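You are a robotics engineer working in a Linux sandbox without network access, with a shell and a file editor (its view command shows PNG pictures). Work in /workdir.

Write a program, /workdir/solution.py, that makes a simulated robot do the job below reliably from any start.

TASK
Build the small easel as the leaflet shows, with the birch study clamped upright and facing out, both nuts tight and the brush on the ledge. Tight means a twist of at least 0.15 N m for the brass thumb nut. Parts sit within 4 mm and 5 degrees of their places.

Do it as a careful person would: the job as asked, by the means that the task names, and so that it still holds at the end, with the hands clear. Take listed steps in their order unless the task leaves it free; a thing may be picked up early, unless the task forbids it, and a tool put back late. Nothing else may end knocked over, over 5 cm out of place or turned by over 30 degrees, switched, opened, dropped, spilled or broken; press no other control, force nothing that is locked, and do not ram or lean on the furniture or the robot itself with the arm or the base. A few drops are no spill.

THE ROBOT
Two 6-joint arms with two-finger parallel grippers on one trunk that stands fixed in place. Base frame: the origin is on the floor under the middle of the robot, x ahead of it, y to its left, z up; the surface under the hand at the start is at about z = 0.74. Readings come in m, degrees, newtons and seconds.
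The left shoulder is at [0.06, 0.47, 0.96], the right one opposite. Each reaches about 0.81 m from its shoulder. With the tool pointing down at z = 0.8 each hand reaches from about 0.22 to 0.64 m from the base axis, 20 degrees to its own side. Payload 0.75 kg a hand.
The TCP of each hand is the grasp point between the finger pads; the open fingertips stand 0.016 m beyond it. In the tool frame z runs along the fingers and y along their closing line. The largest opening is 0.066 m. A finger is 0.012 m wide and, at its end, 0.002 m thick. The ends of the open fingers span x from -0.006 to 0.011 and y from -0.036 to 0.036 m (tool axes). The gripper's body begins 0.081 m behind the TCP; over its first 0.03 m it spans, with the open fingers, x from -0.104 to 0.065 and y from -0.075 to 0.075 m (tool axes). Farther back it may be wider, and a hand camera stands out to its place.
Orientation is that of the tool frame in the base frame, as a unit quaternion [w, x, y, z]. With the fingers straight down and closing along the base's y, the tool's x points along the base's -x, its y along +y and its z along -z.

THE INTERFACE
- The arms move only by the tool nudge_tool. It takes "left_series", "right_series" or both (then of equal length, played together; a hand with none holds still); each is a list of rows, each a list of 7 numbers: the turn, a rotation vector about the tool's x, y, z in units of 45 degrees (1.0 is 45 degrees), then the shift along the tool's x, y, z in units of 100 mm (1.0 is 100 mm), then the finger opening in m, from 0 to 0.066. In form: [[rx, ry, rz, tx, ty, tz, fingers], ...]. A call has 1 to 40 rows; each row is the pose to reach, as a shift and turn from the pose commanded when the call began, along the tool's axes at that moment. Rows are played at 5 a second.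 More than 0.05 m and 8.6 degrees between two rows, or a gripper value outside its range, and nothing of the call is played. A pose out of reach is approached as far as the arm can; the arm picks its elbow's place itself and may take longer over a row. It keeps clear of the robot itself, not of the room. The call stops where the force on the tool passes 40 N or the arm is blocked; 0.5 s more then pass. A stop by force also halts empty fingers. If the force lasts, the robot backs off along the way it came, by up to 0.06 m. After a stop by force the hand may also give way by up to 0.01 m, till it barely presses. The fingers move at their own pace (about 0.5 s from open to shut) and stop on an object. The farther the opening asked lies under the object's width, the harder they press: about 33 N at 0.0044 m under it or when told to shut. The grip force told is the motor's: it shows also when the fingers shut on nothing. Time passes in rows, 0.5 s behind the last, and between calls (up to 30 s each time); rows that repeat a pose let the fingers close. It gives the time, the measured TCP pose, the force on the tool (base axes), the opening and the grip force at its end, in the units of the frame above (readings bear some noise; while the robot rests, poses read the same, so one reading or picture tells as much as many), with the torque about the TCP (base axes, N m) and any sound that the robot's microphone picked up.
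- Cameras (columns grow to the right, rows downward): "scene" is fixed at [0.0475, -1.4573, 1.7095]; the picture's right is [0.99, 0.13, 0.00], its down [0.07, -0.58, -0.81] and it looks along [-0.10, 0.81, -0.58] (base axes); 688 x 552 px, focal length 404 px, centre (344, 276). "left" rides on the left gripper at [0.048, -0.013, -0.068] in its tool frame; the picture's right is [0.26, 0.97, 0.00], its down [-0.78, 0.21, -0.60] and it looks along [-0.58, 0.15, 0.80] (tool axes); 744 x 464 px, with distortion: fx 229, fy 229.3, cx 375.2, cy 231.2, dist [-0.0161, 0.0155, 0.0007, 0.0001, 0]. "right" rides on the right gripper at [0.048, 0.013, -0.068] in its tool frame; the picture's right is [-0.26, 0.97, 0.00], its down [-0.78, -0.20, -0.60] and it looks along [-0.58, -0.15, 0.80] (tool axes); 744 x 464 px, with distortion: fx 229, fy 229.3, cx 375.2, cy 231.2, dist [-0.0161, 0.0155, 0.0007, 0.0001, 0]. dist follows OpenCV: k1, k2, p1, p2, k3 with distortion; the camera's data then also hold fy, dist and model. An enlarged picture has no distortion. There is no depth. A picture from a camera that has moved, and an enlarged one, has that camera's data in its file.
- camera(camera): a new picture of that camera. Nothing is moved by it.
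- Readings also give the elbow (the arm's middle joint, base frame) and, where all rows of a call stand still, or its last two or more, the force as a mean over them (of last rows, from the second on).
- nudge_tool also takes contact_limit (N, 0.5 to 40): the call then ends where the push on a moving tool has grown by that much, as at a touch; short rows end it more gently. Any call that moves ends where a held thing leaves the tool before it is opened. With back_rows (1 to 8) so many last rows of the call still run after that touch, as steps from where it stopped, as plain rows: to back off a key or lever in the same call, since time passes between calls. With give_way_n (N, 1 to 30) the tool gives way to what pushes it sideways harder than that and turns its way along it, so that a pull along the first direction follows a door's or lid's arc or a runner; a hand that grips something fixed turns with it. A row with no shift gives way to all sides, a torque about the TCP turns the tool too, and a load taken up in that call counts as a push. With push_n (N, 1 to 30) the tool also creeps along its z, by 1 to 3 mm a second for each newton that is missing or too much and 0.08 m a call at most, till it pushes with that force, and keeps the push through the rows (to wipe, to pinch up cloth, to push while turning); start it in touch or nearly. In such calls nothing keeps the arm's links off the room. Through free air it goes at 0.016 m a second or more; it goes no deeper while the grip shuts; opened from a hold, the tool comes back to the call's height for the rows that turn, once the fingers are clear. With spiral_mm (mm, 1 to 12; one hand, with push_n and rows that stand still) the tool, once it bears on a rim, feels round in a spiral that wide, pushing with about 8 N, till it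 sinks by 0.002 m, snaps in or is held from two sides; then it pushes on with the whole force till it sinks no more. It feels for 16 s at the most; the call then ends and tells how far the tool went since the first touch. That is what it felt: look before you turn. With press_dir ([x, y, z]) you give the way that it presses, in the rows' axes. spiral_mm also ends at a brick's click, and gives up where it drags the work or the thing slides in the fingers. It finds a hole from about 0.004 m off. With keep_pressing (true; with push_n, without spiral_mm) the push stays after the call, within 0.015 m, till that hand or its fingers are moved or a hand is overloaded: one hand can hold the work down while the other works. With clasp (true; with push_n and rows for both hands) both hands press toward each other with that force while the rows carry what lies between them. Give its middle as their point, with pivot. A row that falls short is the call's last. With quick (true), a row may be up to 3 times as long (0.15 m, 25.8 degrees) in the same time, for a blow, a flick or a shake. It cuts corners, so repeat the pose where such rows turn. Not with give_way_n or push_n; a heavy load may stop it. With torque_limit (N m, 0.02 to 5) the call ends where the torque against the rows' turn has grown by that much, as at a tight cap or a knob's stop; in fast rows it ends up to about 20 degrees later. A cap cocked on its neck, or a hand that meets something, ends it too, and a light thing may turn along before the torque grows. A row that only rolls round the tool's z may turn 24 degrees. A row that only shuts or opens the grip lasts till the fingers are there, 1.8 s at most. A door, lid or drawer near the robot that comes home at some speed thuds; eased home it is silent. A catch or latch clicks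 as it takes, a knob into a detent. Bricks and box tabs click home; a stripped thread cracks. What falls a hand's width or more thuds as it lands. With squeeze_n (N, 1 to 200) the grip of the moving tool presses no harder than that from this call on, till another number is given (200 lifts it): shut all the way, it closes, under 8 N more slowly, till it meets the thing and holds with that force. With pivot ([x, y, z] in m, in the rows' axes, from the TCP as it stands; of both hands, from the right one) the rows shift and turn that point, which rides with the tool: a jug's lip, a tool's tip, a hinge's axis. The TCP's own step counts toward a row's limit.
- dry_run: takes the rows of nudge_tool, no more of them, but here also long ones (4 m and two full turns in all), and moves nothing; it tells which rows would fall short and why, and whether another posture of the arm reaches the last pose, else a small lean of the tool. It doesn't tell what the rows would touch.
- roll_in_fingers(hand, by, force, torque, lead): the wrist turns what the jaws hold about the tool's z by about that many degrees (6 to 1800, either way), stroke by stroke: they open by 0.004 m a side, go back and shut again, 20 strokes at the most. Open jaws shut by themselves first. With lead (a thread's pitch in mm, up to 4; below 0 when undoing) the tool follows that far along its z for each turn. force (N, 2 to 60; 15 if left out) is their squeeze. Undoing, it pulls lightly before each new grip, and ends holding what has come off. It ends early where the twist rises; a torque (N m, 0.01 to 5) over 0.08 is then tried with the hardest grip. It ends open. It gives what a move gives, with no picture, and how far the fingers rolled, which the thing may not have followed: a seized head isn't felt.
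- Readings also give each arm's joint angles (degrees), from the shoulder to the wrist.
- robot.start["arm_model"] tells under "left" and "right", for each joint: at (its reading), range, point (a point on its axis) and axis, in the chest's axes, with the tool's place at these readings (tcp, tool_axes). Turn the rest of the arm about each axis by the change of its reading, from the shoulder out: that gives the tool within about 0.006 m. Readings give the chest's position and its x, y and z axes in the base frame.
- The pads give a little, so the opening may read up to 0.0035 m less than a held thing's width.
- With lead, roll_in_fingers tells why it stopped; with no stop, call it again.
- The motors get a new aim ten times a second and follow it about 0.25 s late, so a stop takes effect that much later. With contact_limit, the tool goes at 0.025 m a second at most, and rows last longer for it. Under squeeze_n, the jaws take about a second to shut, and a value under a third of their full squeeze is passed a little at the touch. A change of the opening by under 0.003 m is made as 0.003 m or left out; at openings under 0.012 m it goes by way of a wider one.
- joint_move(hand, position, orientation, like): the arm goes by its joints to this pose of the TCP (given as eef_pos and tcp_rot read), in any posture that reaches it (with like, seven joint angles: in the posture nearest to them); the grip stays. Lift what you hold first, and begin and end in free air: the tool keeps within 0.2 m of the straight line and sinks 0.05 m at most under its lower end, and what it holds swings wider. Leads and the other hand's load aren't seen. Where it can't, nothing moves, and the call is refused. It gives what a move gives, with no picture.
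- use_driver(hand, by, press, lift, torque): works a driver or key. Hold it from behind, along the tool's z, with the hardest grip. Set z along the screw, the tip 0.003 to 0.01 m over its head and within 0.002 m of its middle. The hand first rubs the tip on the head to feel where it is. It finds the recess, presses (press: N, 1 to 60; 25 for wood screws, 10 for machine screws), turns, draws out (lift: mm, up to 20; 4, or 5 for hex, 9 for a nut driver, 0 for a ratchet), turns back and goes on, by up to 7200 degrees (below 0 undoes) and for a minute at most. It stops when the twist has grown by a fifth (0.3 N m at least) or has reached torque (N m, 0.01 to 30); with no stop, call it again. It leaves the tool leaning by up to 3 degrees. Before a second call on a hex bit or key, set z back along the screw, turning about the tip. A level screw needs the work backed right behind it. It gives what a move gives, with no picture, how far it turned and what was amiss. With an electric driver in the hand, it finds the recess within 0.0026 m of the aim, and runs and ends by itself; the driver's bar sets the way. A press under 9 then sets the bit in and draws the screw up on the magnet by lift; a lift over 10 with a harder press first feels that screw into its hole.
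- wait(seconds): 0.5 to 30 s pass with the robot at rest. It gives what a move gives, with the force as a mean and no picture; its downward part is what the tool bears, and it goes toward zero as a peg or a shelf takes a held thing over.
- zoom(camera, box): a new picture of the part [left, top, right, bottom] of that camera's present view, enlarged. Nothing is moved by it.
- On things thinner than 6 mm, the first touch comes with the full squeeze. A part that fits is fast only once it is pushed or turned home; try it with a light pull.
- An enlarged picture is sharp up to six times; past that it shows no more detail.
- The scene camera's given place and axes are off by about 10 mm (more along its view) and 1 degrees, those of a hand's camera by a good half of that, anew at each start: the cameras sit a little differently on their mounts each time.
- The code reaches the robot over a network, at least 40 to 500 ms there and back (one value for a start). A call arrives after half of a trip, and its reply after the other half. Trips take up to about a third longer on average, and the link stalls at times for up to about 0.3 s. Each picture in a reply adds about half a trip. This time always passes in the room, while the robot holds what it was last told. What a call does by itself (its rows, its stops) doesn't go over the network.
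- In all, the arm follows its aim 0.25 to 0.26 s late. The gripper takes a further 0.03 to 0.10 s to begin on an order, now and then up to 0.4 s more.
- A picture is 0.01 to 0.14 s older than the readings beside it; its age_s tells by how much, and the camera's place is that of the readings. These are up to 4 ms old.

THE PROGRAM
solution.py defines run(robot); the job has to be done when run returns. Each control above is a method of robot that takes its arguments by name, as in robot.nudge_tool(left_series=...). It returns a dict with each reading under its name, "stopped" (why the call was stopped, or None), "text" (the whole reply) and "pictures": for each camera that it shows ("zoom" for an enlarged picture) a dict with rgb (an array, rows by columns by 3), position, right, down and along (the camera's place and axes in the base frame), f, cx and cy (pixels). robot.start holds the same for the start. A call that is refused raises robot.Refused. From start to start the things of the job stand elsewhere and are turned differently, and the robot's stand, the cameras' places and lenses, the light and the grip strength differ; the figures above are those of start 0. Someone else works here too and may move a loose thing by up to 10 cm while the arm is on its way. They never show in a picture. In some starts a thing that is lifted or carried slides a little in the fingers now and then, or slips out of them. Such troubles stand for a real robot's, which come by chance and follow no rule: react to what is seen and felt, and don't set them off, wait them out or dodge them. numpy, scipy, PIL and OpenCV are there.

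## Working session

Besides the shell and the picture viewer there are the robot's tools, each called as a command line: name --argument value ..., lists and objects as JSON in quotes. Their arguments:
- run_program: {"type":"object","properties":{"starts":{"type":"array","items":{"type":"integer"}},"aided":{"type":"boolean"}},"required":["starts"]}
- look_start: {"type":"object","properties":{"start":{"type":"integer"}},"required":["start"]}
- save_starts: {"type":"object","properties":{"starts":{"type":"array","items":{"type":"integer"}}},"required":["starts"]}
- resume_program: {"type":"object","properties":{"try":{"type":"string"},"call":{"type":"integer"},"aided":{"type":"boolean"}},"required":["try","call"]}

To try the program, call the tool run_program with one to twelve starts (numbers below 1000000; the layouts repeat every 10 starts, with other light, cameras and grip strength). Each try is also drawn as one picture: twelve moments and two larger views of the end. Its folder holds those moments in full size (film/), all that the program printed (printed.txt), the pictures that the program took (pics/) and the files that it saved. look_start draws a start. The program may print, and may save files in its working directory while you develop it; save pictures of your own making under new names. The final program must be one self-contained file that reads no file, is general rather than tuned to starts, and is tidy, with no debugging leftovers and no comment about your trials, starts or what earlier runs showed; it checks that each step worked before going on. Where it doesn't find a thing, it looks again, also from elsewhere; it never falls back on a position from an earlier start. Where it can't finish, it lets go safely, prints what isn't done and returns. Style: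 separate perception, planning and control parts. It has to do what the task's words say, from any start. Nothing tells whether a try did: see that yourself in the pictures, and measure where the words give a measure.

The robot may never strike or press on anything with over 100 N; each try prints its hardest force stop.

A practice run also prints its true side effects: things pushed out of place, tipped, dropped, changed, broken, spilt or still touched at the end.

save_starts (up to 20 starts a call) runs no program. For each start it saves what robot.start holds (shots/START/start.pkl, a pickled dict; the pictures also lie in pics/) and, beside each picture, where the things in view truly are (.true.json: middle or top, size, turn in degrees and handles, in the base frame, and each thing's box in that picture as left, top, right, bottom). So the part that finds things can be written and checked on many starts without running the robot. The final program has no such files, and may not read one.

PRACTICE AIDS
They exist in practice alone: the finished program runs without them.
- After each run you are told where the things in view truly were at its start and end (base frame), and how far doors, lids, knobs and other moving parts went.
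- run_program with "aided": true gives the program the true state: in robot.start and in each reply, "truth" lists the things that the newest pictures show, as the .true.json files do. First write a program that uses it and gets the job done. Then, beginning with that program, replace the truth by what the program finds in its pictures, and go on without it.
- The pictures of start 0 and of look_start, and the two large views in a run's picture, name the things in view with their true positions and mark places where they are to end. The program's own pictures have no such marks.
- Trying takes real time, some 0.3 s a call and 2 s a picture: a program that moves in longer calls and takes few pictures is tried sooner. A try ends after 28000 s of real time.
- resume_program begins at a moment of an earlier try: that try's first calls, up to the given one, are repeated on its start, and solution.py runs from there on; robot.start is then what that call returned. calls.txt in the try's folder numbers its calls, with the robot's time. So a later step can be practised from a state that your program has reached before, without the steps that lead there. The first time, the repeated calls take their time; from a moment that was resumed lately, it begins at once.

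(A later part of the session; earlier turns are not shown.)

```bash
cd /workdir && cat src/o_seating.py src/oa_dragging.py src/ob_screwing.py src/p_job.py
```

```text
# ============================================================================
# CONTROL 3: seating a part on the easel, with the other hand's camera watching
# ============================================================================


class Seating:
    """One attempt to lower a held part onto its seat."""

    def __init__(self, handling, name, place):
        self.handling, self.tracker, self.planner, self.name = handling, handling.tracker, handling.planner, name
        self.side, self.fitting = self.tracker.parent[name], FITTINGS_OF[kind(name)]
        self.arm, self.seat = handling.arms[self.side], inv(self.tracker.place("base")) @ place
        self.tips = np.outer(self.fitting.tips, EY)
        self.guides = self.planner.posts(name, self.seat) or ["ledge" if self.tracker.parent.get("ledge") == "base" else "base"]
        self.views = []

    def place(self, height):
        return self.planner.over_seat(self.name, self.seat, height)

    def tool(self, height):
        return self.place(height) @ inv(self.tracker.local[self.name])

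    def offsets(self):
        """Where the part's tips are from their seats, in the sockets' axes."""
        tips, axes = apply(self.tracker.place(self.name), self.tips), self.planner.easel()[:3, :3]
        height = ((tips - apply(self.place(0), self.tips)) @ axes)[:, 2].mean()
        return (tips - apply(self.place(height), self.tips)) @ axes + height * EZ

    def height(self):
        return self.offsets()[:, 2].mean()

    def astray(self):
        """How far the part is off its way down, and by how much it is turned."""
        return np.abs(self.offsets()[:, :2]).max(), apart(self.tracker.place(self.name), self.place(0))[1]

    def doubt(self):
        """How uncertain it is where the part's tips are across their way down."""
        deviations = []
        for guide in self.guides:
            covariance = self.tracker.belief(guide, self.name)[1]
            slopes = [(inv(self.planner.easel()) @ self.tracker.place(self.name))[:2, :3] @ np.c_[np.eye(3), -skew(tip)] for tip in self.tips]
            deviations.append(min(np.linalg.eigvalsh(slope @ covariance @ slope.T)[-1] for slope in slopes) ** 0.5)
        return max(deviations)

    def new_view(self, height):
        """Brings the other hand's camera to a new view of the tips at about this height."""
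        watcher, top = OTHER[self.side], self.fitting.gates[0] + self.fitting.drop + HOVER
        busy = [self.tool(level) for level in np.linspace(0, top, 2 + int(top / 0.04))] + [self.tool(0) @ shift(z=-STAND_OFF)]
        near = 0.09 + 0.8 * np.ptp(self.fitting.tips)
        self.handling.watch(watcher, self.place(height)[:3, 3], [self.name] + self.guides, busy, distances=(near, 0.32), used=self.views)
        self.views.append(self.tracker.place(watcher + " camera")[:3, 3])

    def inspect(self, touched=(), wide=False):
        """Measures the part and what guides it with both cameras. Tells whether the part was seen."""
        eyes, names, touched = self.handling.eyes, self.guides + [self.name], set(touched)
        margin = np.array(list(itertools.product((-1, 1), repeat=3))) * (0.07 if wide else 0.04)
        around = (apply(self.tracker.place(self.name), self.tips)[:, None] + margin).reshape(-1, 3)
        seen = eyes.look(self.side, names, np.vstack([eyes.whole(self.name), around]), touched)
        seen |= eyes.look(OTHER[self.side], names, np.vstack([eyes.whole(self.name), around]) if wide else around, touched - seen)
        return self.name in seen

    def line_up(self, height):
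        """Holds the part in free air right over its way down."""
        for attempt in range(7):
            tips, leeway = apply(self.tracker.local[self.name], np.vstack([self.tips, 0.05 * EZ])), self.fitting.leeway * (1 + 0.1 * attempt)
            self.arm.settle(self.tool(height), 0.35 * leeway, tips, self.planner.easel()[:3, 2])
            if not self.inspect() or self.doubt() > 0.45 * leeway:
                self.new_view(height)
            elif self.astray()[0] + 1.2 * self.doubt() < leeway and self.astray()[1] < 1.2 + 0.2 * attempt:
                return
        raise Trouble(f"the {self.name} cannot be lined up")

    def lower(self, height):
        """Lowers the part, which may rub. Tells whether it got there."""
        self.arm.line(self.tool(height), CREEP if self.height() - height < 0.03 else SLOW, free=False)
        self.inspect(["base", self.name, *self.guides])
        return self.height() < max(height, self.fitting.drop) + 0.0025

    def levels(self):
        """The heights at which to stop and look on the way down."""
        marks = [gate - 0.008 for gate in self.fitting.gates if gate > 0.015] + [self.fitting.drop - 0.003]
        levels = marks[:1]
        for upper, lower in zip(marks, marks[1:]):
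            levels += list(np.linspace(upper, lower, 2 + int((upper - lower) / 0.035))[1:])
        return levels

    def run(self):
        first = self.fitting.gates[0] + self.fitting.drop
        self.handling.make_way(self.side, [self.tool(0), self.tool(first + HOVER), self.tool(0) @ shift(z=-STAND_OFF)])
        self.handling.travel(self.side, [self.planner.approach(self.name) @ self.tool(0)])
        self.new_view(first)
        self.inspect([self.name], wide=True)
        for _ in range(3):
            self.line_up(first + 0.005)
            if all(self.lower(level) or self.lower(level) for level in self.levels()):
                return
            self.arm.line(self.tool(first + 0.012), free=False)
            self.new_view(first)
            self.inspect([self.name], wide=True)
        raise Trouble(f"the {self.name} does not go down")


# ============================================================================
# CONTROL 4: dragging a part that stays on what bears it
# ============================================================================


class Dragging:
    """Pulls a pinched part along in short stages. It learns how hard the part drags, since the soft arm gives way to that."""

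    def __init__(self, handling, side, name, friction):
        self.handling, self.tracker, self.side, self.name = handling, handling.tracker, side, name
        self.arm, self.friction = handling.arms[side], friction
        self.first = self.arm.tool()

    def pinch(self):
        return apply(self.arm.tool(), PINCH)

    def pull(self, step, yaw=0.0):
        """Shifts the pinch by a level step, and turns the hand about the vertical."""
        tracker, arm, before, turned = self.tracker, self.arm, self.pinch(), heading(self.arm.tool() @ inv(self.first))
        rotation, goal = rz(turned + yaw) @ self.first, np.r_[(before + step)[:2], apply(self.first, PINCH)[2]]
        direction = unit(step)
        if not arm.line(pose(rotation, goal) @ shift(*-PINCH), 1.5 * CREEP, free=False, force=self.friction * direction):
            raise Trouble(f"the {self.name} is stuck")
        give = np.radians(arm.give(tracker.angles(self.side), direction)) @ (arm.tool()[:3, :3] @ ARM.jacobian(tracker.angles(self.side))[:3]).T
        self.friction = np.clip(self.friction + 0.6 * ((goal - self.pinch()) @ direction) / (give @ direction), 0, 10)
        went = shift(*((self.pinch() - before) * [1, 1, 0]))
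        went = went @ shift(*before) @ rz(0.7 * (heading(arm.tool() @ inv(self.first)) - turned)) @ shift(*-before)
        tracker.local[self.name] = inv(tracker.place(tracker.parent[self.name])) @ went @ tracker.place(self.name)
        carry = adjoint(inv(tracker.place(self.name)) @ shift(*self.pinch()))
        tracker.loosen(self.name, carry @ spread((1, 1, 0.4), (0.3, 0.3, 0.7 + 50 * np.linalg.norm(step))) @ carry.T)
        self.inspect()

    def inspect(self):
        eyes, seen = self.handling.eyes, set()
        for side in (OTHER[self.side], self.side):
            seen |= eyes.look(side, [self.name], eyes.whole(self.name, 0.02), {self.name} - seen)
        if self.name not in seen:
            raise Trouble(f"the {self.name} is out of sight")

    def towards(self, goal):
        """One stage towards a pose of the part."""
        place = self.tracker.place(self.name)
        yaw = np.clip(heading(goal @ inv(place)), -6, 6)
        wrist = heading(self.arm.tool() @ inv(self.first))
        self.pull((apply(goal @ inv(place), self.pinch()) - self.pinch()) * [1, 1, 0], np.clip(wrist + yaw, -20, 20) - wrist)


# ============================================================================
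# CONTROL 5: turning a nut down on its stud
# ============================================================================

PITCH, STROKE = 0.001, 250
RESISTING, TIGHT = 0.07, 0.22


class Screwing:
    """Turns a nut that sits on its stud, stroke by stroke from straight above, till the wrist feels that it is tight."""

    def __init__(self, handling, name):
        self.handling, self.tracker, self.name = handling, handling.tracker, name
        self.post = handling.planner.posts(name, self.tracker.local[name])[0]
        self.arm = min(handling.arms.values(), key=lambda arm: (arm.fingers > 0, strain(arm.solve(self.rolls())).min()))
        self.side, self.idle, self.small_steps = self.arm.side, [0.06], 0

    def axis(self):
        """A pose at the foot of the nut, with its z along the stud."""
        return pose(self.tracker.place(self.post), self.tracker.place(self.name)[:3, 3])

    def turned(self, tool, angles, lead=0.0):
        axis = self.axis()
        return np.array([axis @ rz(-angle) @ shift(z=-lead * angle / 360) @ inv(axis) @ tool for angle in angles])

    def rolls(self):
        """The tool's poses all round the nut."""
        return self.turned(self.axis() @ shift(z=0.007) @ ry(180) @ shift(*-NUT_PINCH), np.arange(0, 360, 3))

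    def first_tool(self):
        """The one in which a stroke begins."""
        tools = self.rolls()
        return tools[np.nan_to_num(np.abs(self.arm.solve(tools)[:, 5] + STROKE / 2), nan=np.inf).argmin()]

    def roll(self):
        return self.tracker.angles(self.side)[5]

    def height(self):
        return self.tracker.belief("rail", self.name)[0][2, 3] - shape_of("rail").size[2]

    def twist(self, count=1):
        """The torque of the wrist on the nut, as the mean of some readings."""
        replies = [self.arm.reply] + [self.handling.robot.wait(seconds=0.5) for _ in range(count - 1)]
        return -np.mean([read_pose(reply, self.side)[:3, 2] @ reply[self.side + "_wrist_torque"] for reply in replies])

    def sweep(self, tools, **options):
        path = self.arm.solve(tools)
        if not np.isfinite(path).all():
            raise Trouble(f"the {self.side} arm cannot turn the {self.name}")
        return self.arm.follow(path, FAST, free=False, **options)

    def stroke(self):
        """Turns the gripped nut as far as the wrist goes, in small steps where it resists. Tells whether it is tight."""
        first, begin, width = self.arm.tool(), self.roll(), self.tracker.opening[self.side]
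        for _ in range(40):
            left = STROKE / 2 - self.roll()
            if left < 5 or self.tracker.opening[self.side] < width - 0.0018:
                break
            step, limit = (4, {}) if self.small_steps else (left / np.ceil(left / 90), {"torque_limit": 0.12})
            angles = self.roll() - begin + np.linspace(0, step, 2 + int(step / 5))
            free = self.sweep(self.turned(first, angles, PITCH), force=-2 * self.axis()[:3, 2], **limit)
            idle = np.median(self.idle)
            if self.twist() > idle + TIGHT - 0.02 and self.twist(4) > idle + TIGHT - 0.01:
                return True
            self.small_steps = 5 if not free or self.twist() > idle + RESISTING else max(0, self.small_steps - 1)
            self.idle += [self.twist()] * (not self.small_steps)
        self.tracker.local[self.name] = self.tracker.local[self.name] @ shift(z=-PITCH * (self.roll() - begin) / 360)
        return False

    def inspect(self):
        eyes = self.handling.eyes
        if self.name not in eyes.look(self.side, ["rail", self.post, self.name], eyes.whole(self.name, 0.02), [self.post, self.name]):
            raise Trouble(f"the {self.name} is not seen on its stud")

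    def regrip(self):
        """Opens the fingers, turns them back, and shuts them on the nut again."""
        arm = self.arm
        if self.tracker.opening[self.side] < NUT_WIDTH - 0.005:
            raise Trouble(f"the fingers have slid off the {self.name}")
        arm.relax()
        arm.grip(NUT_WIDTH + 0.012)
        self.sweep(self.turned(self.first_tool(), np.linspace(self.roll() + STROKE / 2, 0, 50)))
        self.inspect()
        if arm.settle(self.first_tool(), 0.0012) > 0.003 or abs(arm.grip(0) - NUT_WIDTH) > 0.002:
            raise Trouble(f"the fingers did not close on the {self.name}")

    def run(self):
        self.handling.make_way(self.side, self.rolls()[::10])
        if self.arm.fingers > 0:
            self.handling.close_on(self.side, self.name, Grasps([inv(self.tracker.place(self.name)) @ self.first_tool()], [NUT_WIDTH], [0]))
        for _ in range(18):
            if self.stroke():
                self.handling.let_go(self.side)
                self.tracker.loosen(self.name, spread((0.3, 0.3, 1.5), 0.3))
                self.inspect()
                if self.height() < 0.003:
                    return
                break
            self.regrip()
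        raise Trouble(f"the {self.name} does not go down its thread")


# ============================================================================
# THE JOB
# ============================================================================


class Job(Handling):
    def __init__(self, robot):
        super().__init__(robot)
        self.tight, self.friction = set(), {"base": 4.0, "study": 0.8}

    # ---- trying till it works

    @contextlib.contextmanager
    def attempt(self, action):
        """Tells the planner whether an action worked."""
        self.planner.setbacks[action] += 1
        yield
        self.planner.setbacks.clear()

    def recover(self):
        """Frees the hands that carry nothing, and makes sure of where the easel stands."""
        for side, arm in self.arms.items():
            name = self.tracker.held(side)
            if name and not arm.holds():
                self.tracker.forget(name)
            if arm.fingers == 0 and not self.tracker.held(side):
                self.let_go(side)

    def persist(self, what, done, step, tries=14):
        troubled = False
        for _ in range(tries):
            try:
                if troubled:
                    self.recover()
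                troubled = False
                if done():
                    return
                step()
            except (Trouble, self.robot.Refused) as trouble:
                print("Trying again:", trouble)
                troubled = True
        if troubled or not done():
            raise Trouble(what)

    # ---- fitting parts

    def seat(self, side, name, step):
        tracker, seating = self.tracker, Seating(self, name, step.place)
        seating.run()
        if kind(name) == "nut":
            tracker.attach(name, "base")
            return
        self.let_go(side)
        tracker.add(name, "base", seating.seat, shape_of(name).spread(1.5, 1.2))
        if not [watcher for watcher in SIDES if self.sight(watcher, name)]:
            self.locate(name)

    def advance(self, name, steps=None):
        """Takes one step with a part towards its seat."""
        self.find(["base", name])
        held = self.tracker.parent[name] in SIDES
        plan = self.planner.next_step(name, steps) if held else self.planner.first_step(name, steps)
        if not plan:
            raise Trouble(f"there is no way to handle the {name}")
        side, grasp, step = plan
        with self.attempt(step.action if held else "pick up"):
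            if held:
                {"seat": self.seat, "hand over": self.hand_over, "lay": self.lay}[step.action](side, name, step)
            else:
                self.pick_up(side, name, grasp)

    def fitted(self, name):
        return self.tracker.parent.get(name) == "base"

    def fit(self, name):
        self.persist(f"the {name} is not fitted", lambda: self.fitted(name), lambda: self.advance(name))

    def screw_on(self, name):
        def step():
            if self.fitted(name):
                Screwing(self, name).run()
                self.tight.add(name)
            else:
                self.advance(name)

        self.persist(f"the {name} is not tight", lambda: name in self.tight, step, 18)

    def make_handy(self, name):
        """Moves a nut that the finished frame would put out of reach."""
        later, lane = self.planner.foresee()

        def allowed(places, gap=0.025):
            clear = Obstacles([(SHAPES["base"], place) for place in lane[::3]]).gaps_of(shape_of(name), places) > gap
            return clear & later.handy(name, places)

        def done():
            place = self.tracker.parent.get(name) == "room" and self.tracker.place(name)
            return np.any(place) and place[2, 2] > 0.97 and allowed(place[None], 0.005)[0]

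        steps = functools.partial(self.planner.lay_aside, allowed=allowed), *self.planner.ways_down()
        with contextlib.suppress(Trouble):
            if not done():
                self.locate(name)
        with contextlib.suppress(Trouble):
            self.persist(f"the {name} is not put by", done, lambda: self.advance(name, steps), 8)
        self.put_down()

    def put_down(self):
        """Lays down what the hands hold."""
        for name in filter(None, [self.tracker.held(side) for side in SIDES]):
            self.persist(f"the {name} cannot be put down", lambda: self.tracker.parent.get(name) not in SIDES,
                         lambda: self.advance(name, self.planner.ways_down()), 5)

    # ---- dragging

    def drag(self, name, places, tolerance):
        """Drags a part through as many of some poses (in the axes of what bears it) as one grasp allows."""
        tracker = self.tracker
        bearer = tracker.parent[name]
        plan = self.planner.grasp_along(name, tracker.place(bearer) @ places)
        if not plan:
            raise Trouble(f"there is no way to drag the {name}")
        side, grasp, count = plan
        with self.attempt("drag"):
            busy = [tracker.place(bearer) @ place @ grasp.poses[0] for place in places[:count:3]]
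            focus = middle_of(name, tracker.place(bearer) @ places[count // 2])
            self.watch(OTHER[side], focus, [name], busy, distances=(0.25, 0.45), elevations=(25, 70))
            self.close_on(side, name, grasp)
            dragging = Dragging(self, side, name, self.friction[name])
            for place in places[count - 1::-3][::-1]:
                dragging.towards(tracker.place(bearer) @ place)
            for _ in range(4):
                if count == len(places) and apart(tracker.local[name], places[-1])[0] > tolerance:
                    dragging.towards(tracker.place(bearer) @ places[-1])
            self.let_go(side)
            dragging.inspect()

    def centre_study(self):
        """Slides the study along the ledge till it is in front of the mast."""
        def offset():
            return self.tracker.local["study"][1, 3]

        def step():
            ways = np.linspace(0, -offset(), 2 + int(abs(offset()) / 0.005))[1:]
            self.drag("study", np.array([shift(y=way) for way in ways]) @ self.tracker.local["study"], 0.001)

        self.persist("the study is not in the middle", lambda: abs(offset()) < 0.002, step, 6)

    def easel_to_station(self):
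        """Drags the easel to where an arm can get right above its studs."""
        def lane():
            return self.planner.lane(self.tracker.place("home"), self.planner.nut_costs)

        self.tracker.add("home", "base", np.eye(4), spread(0.01, 0.01))
        self.tracker.attach("home", "room")
        self.persist("the studs are out of reach", lambda: len(lane()) < 4, lambda: self.drag("base", lane()[1:], 0.01), 8)

    def easel_home(self):
        def done():
            far, turned = apart(self.tracker.place("base"), self.tracker.place("home"))
            return far < 0.004 and turned < 4.5

        def step():
            home = self.tracker.place("home")
            lane = self.planner.lane(home, lambda places: 500 * np.linalg.norm((places - home)[:, :3, 3], axis=1))
            self.drag("base", lane[len(lane) > 1:], 0.0015)

        self.persist("the easel is not back in its place", done, step, 8)

    # ---- the order of things

    def prepare(self):
        for side in SIDES:
            self.calibrate(side)
        for side in SIDES:
            self.eyes.survey(side, [])
        self.find(["base", *LOOSE_PARTS])

    def withdraw(self):
        for side in SIDES + SIDES[:1]:
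            self.park(side)

    def steps(self):
        yield self.prepare
        for name in NUTS:
            yield functools.partial(self.make_handy, name)
        for name in FRAME:
            yield functools.partial(self.fit, name)
            if name == "study":
                yield self.centre_study
        yield self.easel_to_station
        for name in NUTS:
            yield functools.partial(self.screw_on, name)
        yield self.easel_home
        yield functools.partial(self.fit, "brush")
        yield self.withdraw


def run(robot):
    job = Job(robot)
    try:
        for step in job.steps():
            step()
    except Trouble as trouble:
        print("Not done:", trouble)
```

```bash
cd /workdir && cat src/k_planner.py
```

```text
# ============================================================================
# PLANNING 3: the next step that brings a part nearer to its seat, and where to watch from
# ============================================================================

# action: "seat", "hand over" or "lay". place: the part's pose at the end of it. grasp: that of the other hand.
Step = collections.namedtuple("Step", "action cost place grasp")
RESTING = {side: np.array([shift(x, sign * y, z) @ ry(180) for x, y, z in ((0.3, 0.43, 1.06), (0.3, 0.55, 1.1), (0.38, 0.45, 1.13))])
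           for side, sign in zip(SIDES, (1, -1))}


class Planner:
    def __init__(self, tracker):
        self.tracker, self.rng = tracker, np.random.default_rng(0)
        self.setbacks = collections.Counter()

    def scenery(self, without=()):
        """The bodies of the room and of all parts that no hand holds."""
        tracker = self.tracker
        bodies = [(ROBOT_AND_TABLE, tracker.place("trunk"))]
        if tracker.knows("board"):
            bodies.append((BEYOND_BOARD, tracker.place("board")))
        free = [name for name in tracker.parts() if name not in without and tracker.parent[name] not in SIDES]
        return bodies + [(shape_of(name), tracker.place(name)) for name in free]

    def arm(self, side, angles=None):
        """The bodies of an arm and of what it holds."""
        tracker = self.tracker
        bodies = arm_bodies(tracker.linkage(side), side, tracker.angles(side) if angles is None else angles, tracker.opening[side])
        return bodies + [(shape_of(name), bodies[-1][1] @ tracker.local[name]) for name in tracker.children(side)]

    def space(self, side, bodies):
        """The room for an arm with what it holds."""
        name = self.tracker.held(side)
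        return Space(self.tracker.linkage(side), side, bodies, name and (shape_of(name), self.tracker.local[name]))

    def stand_off(self, side, tool, opening):
        """How far back along the fingers from a pose of the tool the hand is clear of things, or as clear as it gets."""
        backs, space = STAND_OFF + 0.015 * np.arange(6), self.space(side, self.scenery() + self.arm(OTHER[side]))
        postures = space.linkage.solve(np.array([tool @ shift(z=-back) for back in backs]))
        gaps, within = np.full(len(backs), -FAR), np.isfinite(postures).all(axis=1)
        gaps[within] = space.gaps(postures[within], opening)
        usable = np.minimum.accumulate(gaps) > min(gaps[0] - 0.002, 0.004)
        return backs[np.where(usable, np.minimum(gaps, PATH_GAP + 0.004) - 0.05 * backs, -1).argmax()]

    def route(self, side, goal, gap=-0.002):
        space, opening = self.space(side, self.scenery() + self.arm(OTHER[side])), self.tracker.opening[side]
        return space.route(self.tracker.angles(side), goal, opening, self.rng) if space.gaps(goal[None], opening)[0] > gap else None

    def costs(self, side, name, grasps, places, lift=EZ * LIFT, without=()):
        """For each grasp and place, the cost of taking the part from there or of setting it down."""
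        if not len(grasps) or not len(places):
            return np.full((len(grasps), max(1, len(places))), np.inf)
        lines = lines_of(np.array(places), grasps, lift)
        space = Space(self.tracker.linkage(side), side, self.scenery((name, *without)))
        cost = space.cost_along(lines.reshape(-1, *lines.shape[2:]), np.repeat(grasps.openings, len(places)))
        return cost.reshape(len(grasps), len(places)) + ((grasps.twists(kind(name), np.array(places)) / 0.08) ** 2 if lift.any() else 0)

    # ---- seats

    def easel(self):
        return self.tracker.place("base") @ SOCKETS

    def seats(self, name):
        """The poses in the room, all alike, of the first seat for this kind of part that is still free."""
        tracker, fitting = self.tracker, FITTINGS_OF[kind(name)]
        taken = [tracker.place(other)[:3, 3] for other in tracker.children("base") if kind(other) == kind(name) and other != name]
        seats = [self.easel() @ seat for seat in fitting.seats]
        seat = next(seat for seat in seats if all(np.linalg.norm(seat[:3, 3] - spot) > 0.03 for spot in taken))
        return seat @ np.array(fitting.alike)

    def over_seat(self, name, seat, height):
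        """The pose at a height over a seat (in the base's axes), with the part's holes round the posts as they really stand."""
        tracker = self.tracker
        place, holes, crossings = shift(*self.easel()[:3, 2] * height) @ tracker.place("base") @ seat, [], []
        for post in self.posts(name, seat):
            relative = inv(place) @ tracker.place(post)
            crossings.append(relative[:2, 3] - relative[:2, 2] * relative[2, 3] / relative[2, 2])
            holes.append((0, POST_GAP * round(crossings[-1][1] / POST_GAP)))
        if not holes:
            return place
        holes, misses = np.array(holes), np.array(crossings) - holes
        yaw = -(holes[:, 1] @ misses[:, 0]) / (holes[:, 1] @ holes[:, 1] + 1e-9)
        return place @ shift(*misses.mean(axis=0)) @ rz(np.degrees(yaw))

    def approach(self, name):
        """From where a part comes to its seat, as a shift in the room."""
        fitting = FITTINGS_OF[kind(name)]
        aside = np.array([-0.03, 0, 0.01]) * (name in FROM_THE_FRONT)
        return shift(*self.easel()[:3, :3] @ (aside + EZ * (fitting.gates[0] + fitting.drop + HOVER)))

    def posts(self, name, seat):
        """The posts that guide a part to its seat (in the base's axes)."""
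        tracker, wanted = self.tracker, {"ledge": "upright", "rail": "upright", "nut": "upright", "clamp": "mast"}.get(kind(name))
        posts = [post for post in tracker.children("base") if kind(post) == wanted]
        return [post for post in posts if kind(name) != "nut" or abs(tracker.local[post][1, 3] - seat[1, 3]) < 0.03]

    def seating_costs(self, side, name, grasps):
        fitting, up = FITTINGS_OF[kind(name)], self.easel()[:3, 2]
        places = shift(*up * fitting.drop) @ self.seats(name)
        usable = coaxial(grasps) if kind(name) == "nut" else np.ones(len(grasps), bool)
        costs = np.full((len(grasps), len(places)), np.inf)
        costs[usable] = self.costs(side, name, grasps[usable], places, self.approach(name)[:3, 3] - up * fitting.drop)
        return costs + 10 * np.abs(np.array(fitting.alike)[:, 1, 3])

    def final_grasps(self, name):
        """For each arm the best grasps in which it can seat the part."""
        grasps = grasps_of(kind(name))
        return {side: grasps.best(self.seating_costs(side, name, grasps).min(axis=1), 400) for side in SIDES}

    # ---- steps with a part in the hand: each gives, for the best of some grasps, its index and the Step

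    def seat(self, side, name, grasps, finals):
        costs = self.seating_costs(side, name, grasps) + grasps.costs[:, None]
        index, seat = np.unravel_index(costs.argmin(), costs.shape)
        return index, Step("seat", costs[index, seat], self.seats(name)[seat], None)

    def hand_over(self, side, name, grasps, finals):
        best = 0, Step("hand over", np.inf, None, None)
        for rank, index in enumerate(grasps.varied(30)):
            if grasps.costs[index] < best[1].cost - 0.5 and (rank < 14 or best[1].place is None):
                step = self.meeting(side, name, grasps[index], finals[OTHER[side]])
                best = min(best, (index, step), key=lambda entry: entry[1].cost)
        return best

    def meeting(self, side, name, grasp, wanted):
        """A pose in the air at which the other hand can take the part in one of the wanted grasps."""
        tracker, other, none = self.tracker, OTHER[side], Step("hand over", np.inf, None, None)
        if not len(wanted):
            return none
        backs = np.array([shift(z=-back) for back in (0, STAND_OFF / 2, STAND_OFF)])
        giving = grasp.poses[0] @ backs
        giver = Obstacles([(shape, tool) for tool in giving for shape in (HANDS[side], finger_blocks(round(1000 * grasp.openings[0])))])
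        gaps = np.min([giver.hand_gaps(other, wanted.poses @ back, wanted.openings, 0.025) for back in backs], axis=0)
        wanted = wanted.best(np.where(gaps > 0.008, 0.01 / np.maximum(gaps, 0.008) - 0.3, np.inf), 24)
        if not len(wanted):
            return none
        turns = Rotation.random(2500, random_state=self.rng).as_matrix()
        middles = self.rng.uniform((0.28, -0.16, 0.93), (0.52, 0.16, 1.18), (len(turns), 3))
        places = poses(turns, middles - turns @ shape_of(name).centre)
        own = tracker.linkage(side).solve(places[:, None] @ giving)
        free = np.isfinite(own).all(axis=(1, 2))
        places, own = places[free], own[free]
        theirs = tracker.linkage(other).solve(places[:, None, None] @ wanted.poses[:, None] @ backs)
        costs = wanted.costs + strain(theirs).max(axis=2) + strain(own).max(axis=1)[:, None]
        costs += np.nan_to_num(self.way(other, theirs[:, :, 0]) + self.way(side, own[:, :1]))
        scenery = self.scenery((name,))
        for flat in np.argsort(costs, axis=None)[:60]:
            at, index = np.unravel_index(flat, costs.shape)
            if not np.isfinite(costs[at, index]):
                break
            arms = {side: (own[at], grasp.openings[0]), other: (theirs[at, index], wanted.openings[index])}
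            gaps = [Obstacles(scenery).gaps_of(shape_of(name), places[at:at + 1])[0] - 0.02]
            for arm, (angles, opening) in arms.items():
                facing = arm_bodies(tracker.linkage(OTHER[arm]), OTHER[arm], arms[OTHER[arm]][0][0], arms[OTHER[arm]][1])
                load = shape_of(name), inv(grasp.poses[0] if arm == side else wanted.poses[index])
                gaps.append(Space(tracker.linkage(arm), arm, facing).gaps(angles, opening).min() - 0.007)
                gaps.append(Space(tracker.linkage(arm), arm, scenery, load).gaps(angles, opening).min() - PATH_GAP)
            if min(gaps) > 0:
                return Step("hand over", grasp.costs[0] + costs[at, index], places[at], wanted[index])
        return none

    def way(self, side, angles):
        """A small cost for the way that an arm has to go."""
        return 0.3 * np.abs(angles - self.tracker.angles(side)) @ LEVERS

    def spots(self, name, way, count=1500):
        """Free poses on the board at which the part could be laid."""
        board, shape = self.tracker.place("board"), shape_of(name)
        if name == "study":
            return board @ HOLDER[None]
        points = apply(board, np.c_[self.rng.uniform(-BOARD_HALF, BOARD_HALF, (count, 2)), np.zeros(count)])
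        yaws = poses(spin(2, self.rng.uniform(0, 360, count)), points * [1, 1, 0])
        places = yaws @ laid(name, way)
        corners = np.einsum("nij,cj->nci", (inv(board) @ places)[:, :2], np.c_[shape.corners.reshape(-1, 3), np.ones(8 * len(shape.corners))])
        places = places[np.all(np.abs(corners) < BOARD_HALF - 0.012, axis=(1, 2))]
        others = [body for body in self.scenery((name, "board")) if body[0] is not ROBOT_AND_TABLE] + [(FITTINGS, board)]
        return places[Obstacles(others).gaps_of(shape, places, 0.025) > 0.018]

    def lay_for(self, side, name, grasps, takers, spots):
        """Laying the part on one of some spots, from which an arm can take it in one of its grasps (takers)."""
        later = np.full(len(spots), np.inf)
        for arm, wanted in takers.items():
            if len(wanted):
                later = np.minimum(later, (self.costs(arm, name, wanted, spots) + wanted.costs[:, None]).min(axis=0))
        alike = np.array([move for move in FITTINGS_OF[kind(name)].alike if not move[:3, 3].any()])
        grasps = grasps[np.arange(min(len(grasps), 80 if len(alike) < 3 else 12))]
        good = np.argsort(later)[:min(120, 12000 // (len(grasps) * len(alike)), np.isfinite(later).sum())]
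        if not len(good):
            return 0, Step("lay", np.inf, None, None)
        places = (spots[good, None] @ alike).reshape(-1, 4, 4)
        costs = self.costs(side, name, grasps, places) + grasps.costs[:, None] + np.repeat(later[good], len(alike))
        index, spot = np.unravel_index(costs.argmin(), costs.shape)
        return index, Step("lay", costs[index, spot], places[spot], None)

    def lay(self, side, name, grasps, finals):
        takers = {arm: wanted[self.spread_out(wanted, 24)] for arm, wanted in finals.items()}
        return self.lay_for(side, name, grasps, takers, self.spots(name, WAYS_TO_LIE[kind(name)][0])[:400])

    def spread_out(self, grasps, count):
        return self.rng.permutation(min(len(grasps), 4 * count))[:count]

    def lay_aside(self, side, name, grasps, finals, allowed=None):
        """Laying the part the usual way up where the other arm, or failing that this one, gets at it easily."""
        spots = self.spots(name, WAYS_TO_LIE[kind(name)][0])
        spots = spots[:400][allowed(spots[:400])] if allowed and len(spots) else spots[:200]
        sample = self.from_above(name, laid(name, WAYS_TO_LIE[kind(name)][0]))
        takers = {OTHER[side]: sample, side: Grasps(sample.poses, sample.widths, sample.costs + (0.5 if allowed else 3))}
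        return self.lay_for(side, name, grasps, takers, spots)

    def lay_over(self, side, name, grasps, finals):
        """Laying the part another way up, from which an arm can take it so as to lay it the usual way."""
        usual, *others = WAYS_TO_LIE[kind(name)]
        takers = dict.fromkeys(SIDES, self.from_above(name, laid(name, usual), 150))
        options = [self.lay_for(side, name, grasps, takers, self.spots(name, way)[:100]) for way in others]
        return min(options, key=lambda option: option[1].cost, default=(0, Step("lay", np.inf, None, None)))

    def hand_back(self, side, name, grasps, finals):
        """Handing the part over so that it can be laid down, for a fresh start."""
        grasps_above = self.from_above(name, laid(name, WAYS_TO_LIE[kind(name)][0]), 400)
        return self.hand_over(side, name, grasps, {OTHER[side]: grasps_above.best(self.rng.uniform(0, 1, len(grasps_above)), 400)})

    def ways_down(self):
        """The kinds of step that bring a part back onto the board."""
        return self.lay_aside, self.hand_back, self.lay_over

    def choose(self, name, options, steps=None):
        """The simplest kind of step that is open to some arm in one of its grasps (options), at the least cost."""
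        finals, best = self.final_grasps(name), None
        for extra, step_with in enumerate(steps or (self.seat, self.hand_over, self.lay, *self.ways_down())):
            if best and (best[0] < extra + 1.5 or extra > 2):
                break
            for side, grasps in options.items():
                if len(grasps):
                    index, step = step_with(side, name, grasps, finals)
                    cost = step.cost + extra + 1.2 * self.setbacks[step.action]
                    if cost < (best[0] if best else np.inf):
                        best = cost, side, grasps[index], step
        return best and best[1:]

    def first_step(self, name, steps=None):
        """The arm and the grasp that should take up a part, with the Step to follow; or None."""
        grasps, place = grasps_of(kind(name)), self.tracker.place(name)
        whim = self.rng.uniform(0, self.setbacks["pick up"], len(grasps))
        return self.choose(name, {side: grasps.best(self.costs(side, name, grasps, [place])[:, 0] + whim, 400) for side in SIDES}, steps)

    def next_step(self, name, steps=None):
        """The same for a part that is held."""
        side = self.tracker.parent[name]
        grasp = Grasps([inv(self.tracker.local[name])], [self.tracker.opening[side]], [0.0])
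        return self.choose(name, {side: grasp}, steps)

    # ---- dragging

    def nut_costs(self, bases):
        """For each pose of the base, the strain of the arm that can best turn both nuts from above."""
        tools = np.array([[SOCKETS @ seat @ shift(z=height) @ rz(roll) @ ry(180) for seat in FITTINGS_OF["nut"].seats
                           for height in (0.01, 0.055)] for roll in (0, 180)])
        strains = [strain(self.tracker.linkage(side).solve(bases[:, None, None] @ tools)) for side in SIDES]
        return 2 * np.min(strains, axis=(0, 2)).max(axis=1)

    def lane(self, home, goal_costs):
        """Poses along which the easel can be dragged over the board to the best goal. All have the heading of home."""
        tracker, step = self.tracker, 0.006
        cells = np.stack(np.meshgrid(np.arange(-22, 6), np.arange(-44, 45)), axis=-1).reshape(-1, 2)
        places = home @ poses(np.tile(np.eye(3), (len(cells), 1, 1)), np.c_[cells * step, np.zeros(len(cells))])
        pads = np.array([apply_each(inv(tracker.place("board")) @ places, np.r_[pad, 0]) for pad in rectangle(0, 0, 0.07, 0.116)])
        inside = (BOARD_HALF - np.abs(pads[..., :2])).min(axis=(0, 2))
        loose = [(shape_of(name), tracker.place(name)) for name in tracker.children("room") if name not in ("base", "board")]
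        gaps = Obstacles(loose + [(FITTINGS, tracker.place("board"))]).gaps_of(SHAPES["base"], places)
        prices = 1 + (0.015 / np.maximum(np.minimum(gaps, inside), 0.001)) ** 2
        pairs = cKDTree(cells).query_pairs(2.3, output_type="ndarray")
        lengths = np.linalg.norm(np.diff(cells[pairs], axis=1)[:, 0], axis=1) * step * prices[pairs].mean(axis=1)
        start = np.linalg.norm(places[:, :3, 3] - tracker.place("base")[:3, 3], axis=1).argmin()
        ways, before = dijkstra(coo_matrix((lengths, pairs.T), (len(cells),) * 2), False, start, return_predecessors=True)
        costs = 3 * ways + goal_costs(places) + 0.1 * prices
        chain = [costs.argmin() if np.isfinite(costs.min()) else start]
        while chain[-1] != start:
            chain.append(before[chain[-1]])
        return places[chain[::-1]]

    def foresee(self):
        """A planner for the time when the finished frame has been dragged to where its nuts are turned; and the lane to there."""
        tracker = copy.deepcopy(self.tracker)
        later, home = Planner(tracker), tracker.place("base")
        for name in FRAME:
            tracker.add(name, "base", inv(home) @ later.seats(name)[0], np.zeros((6, 6)))
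        lane = later.lane(home, later.nut_costs)
        tracker.local["base"] = lane[-1]
        return later, lane

    def from_above(self, name, place, count=60):
        """A sample of the grasps that come from above on a part that lies so."""
        every = grasps_of(kind(name))
        steep = every[(place @ every.poses)[:, 2, 2] < -0.6]
        return steep[self.rng.permutation(len(steep))[:count]]

    def handy(self, name, places):
        """For some poses of a part that lie the same way up, whether an arm gets at it easily."""
        grasps = self.from_above(name, places[0])
        return np.min([self.costs(side, name, grasps, places).min(axis=0) for side in SIDES], axis=0) < 0.5

    def grasp_along(self, name, places):
        """The arm and the grasp that can drag a part through the most of some poses, and through how many; or None."""
        every, riders, options = grasps_of(kind(name)), self.tracker.children(name), []
        for side in SIDES:
            whim = self.rng.uniform(0, self.setbacks["drag"], len(every))
            grasps = every.best(self.costs(side, name, every, [self.tracker.place(name)], np.zeros(3))[:, 0] + whim, 3000 // len(places))
            costs = np.maximum.accumulate(self.costs(side, name, grasps, places, np.zeros(3), riders), axis=1) + grasps.costs[:, None]
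            costs += np.linspace(6, 0, len(places)) - 1.5 * (np.arange(len(places)) == len(places) - 1)
            if np.isfinite(costs).any():
                index, last = np.unravel_index(costs.argmin(), costs.shape)
                options.append((costs[index, last], side, grasps[index], last + 1))
        return min(options, key=lambda option: option[0])[1:] if options else None

    # ---- views

    def cameras(self, side, foci, distances, elevations, pitches, count=1500):
        """Camera poses within reach that have a focus so far above the picture's middle; their postures and costs."""
        rng, mount = self.rng, self.tracker.local[side + " camera"]
        around = spin(2, rng.uniform(0, 360, count)) @ spin(1, 90 + rng.uniform(*elevations, count))
        turns = around @ spin(2, rng.uniform(0, 360, count)) @ spin(0, -rng.uniform(*pitches, count))
        cameras = poses(turns, rng.choice(foci, count) - around[:, :, 2] * rng.uniform(*distances, (count, 1)))
        angles = self.tracker.linkage(side).solve(cameras @ inv(mount))
        within = np.isfinite(angles).all(axis=1)
        return cameras[within], angles[within], strain(angles[within]) + self.way(side, angles[within])

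    def free_among(self, side, angles, costs, bodies, count):
        """The indices of the cheapest postures that keep clear of some bodies."""
        order = np.argsort(costs)[:4 * count]
        return order[self.space(side, bodies).gaps(angles[order], self.tracker.opening[side]) > PATH_GAP + 0.006][:count]

    def overview(self, side, points, wants, shown):
        """High postures, the best first, that show most of some points by how much each is wanted; and that amount.
        shown tells for points in the camera's axes whether they are in its open view."""
        cameras, angles, costs = self.cameras(side, points[wants > 0.2 * wants.max()], (0.25, 0.46), (50, 90), (0, 35), 2500)
        local = np.einsum("npi,nij->npj", points - cameras[:, None, :3, 3], cameras[:, :3, :3])
        sharpness = ramp((cameras[:, 2, 3, None] - BOARD_TOP) / (local ** 2).sum(axis=2), 0.8, 2.2)
        gains = (shown(local) * sharpness) @ wants * (cameras[:, 2, 3] > BOARD_TOP + 0.24) / (1 + 0.3 * costs)
        best = self.free_among(side, angles, -gains, self.scenery(), 5)
        return angles[best], gains[best].max(initial=0)

    def view(self, side, focus, subjects, distances=(0.12, 0.32), elevations=(5, 80), busy=(), used=()):
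        """Postures, the best first, from which a camera sees the edges of some bodies (subjects) near the focus.
        They keep clear of the busy bodies, and differ from the camera positions already used."""
        bodies = self.scenery() + self.arm(OTHER[side])
        cameras, angles, costs = self.cameras(side, [focus], distances, elevations, (20, 33))
        best = self.free_among(side, angles, costs, bodies + list(busy), 70)
        cameras, angles, costs = cameras[best], angles[best], costs[best]
        solids = [solid for shape, place in bodies[2:] for solid in shape.solids_at(place)]
        for k, eye in enumerate(cameras[:, :3, 3]):
            costs[k] += 6 * np.linalg.norm(eye - focus) + sum(max(0, 2 - angle_between(eye - focus, old - focus) / 25) for old in used)
            moved = [(np.c_[planes[:, :3], planes[:, 3] - planes[:, :3] @ eye], centre - eye, radius) for planes, centre, radius in solids]
            for shape, place in subjects:
                points, _, _, seen = shape.contour(apply(inv(place), eye))
                points = apply(place, points)
                near = np.argsort(np.linalg.norm(points - focus, axis=1))[:400:4]
                shown = seen[near] & ~hidden(points[near] - eye, moved)
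                costs[k] -= 1.5 * np.log(shown.mean() + 0.02)
        return angles[np.argsort(costs)]
```

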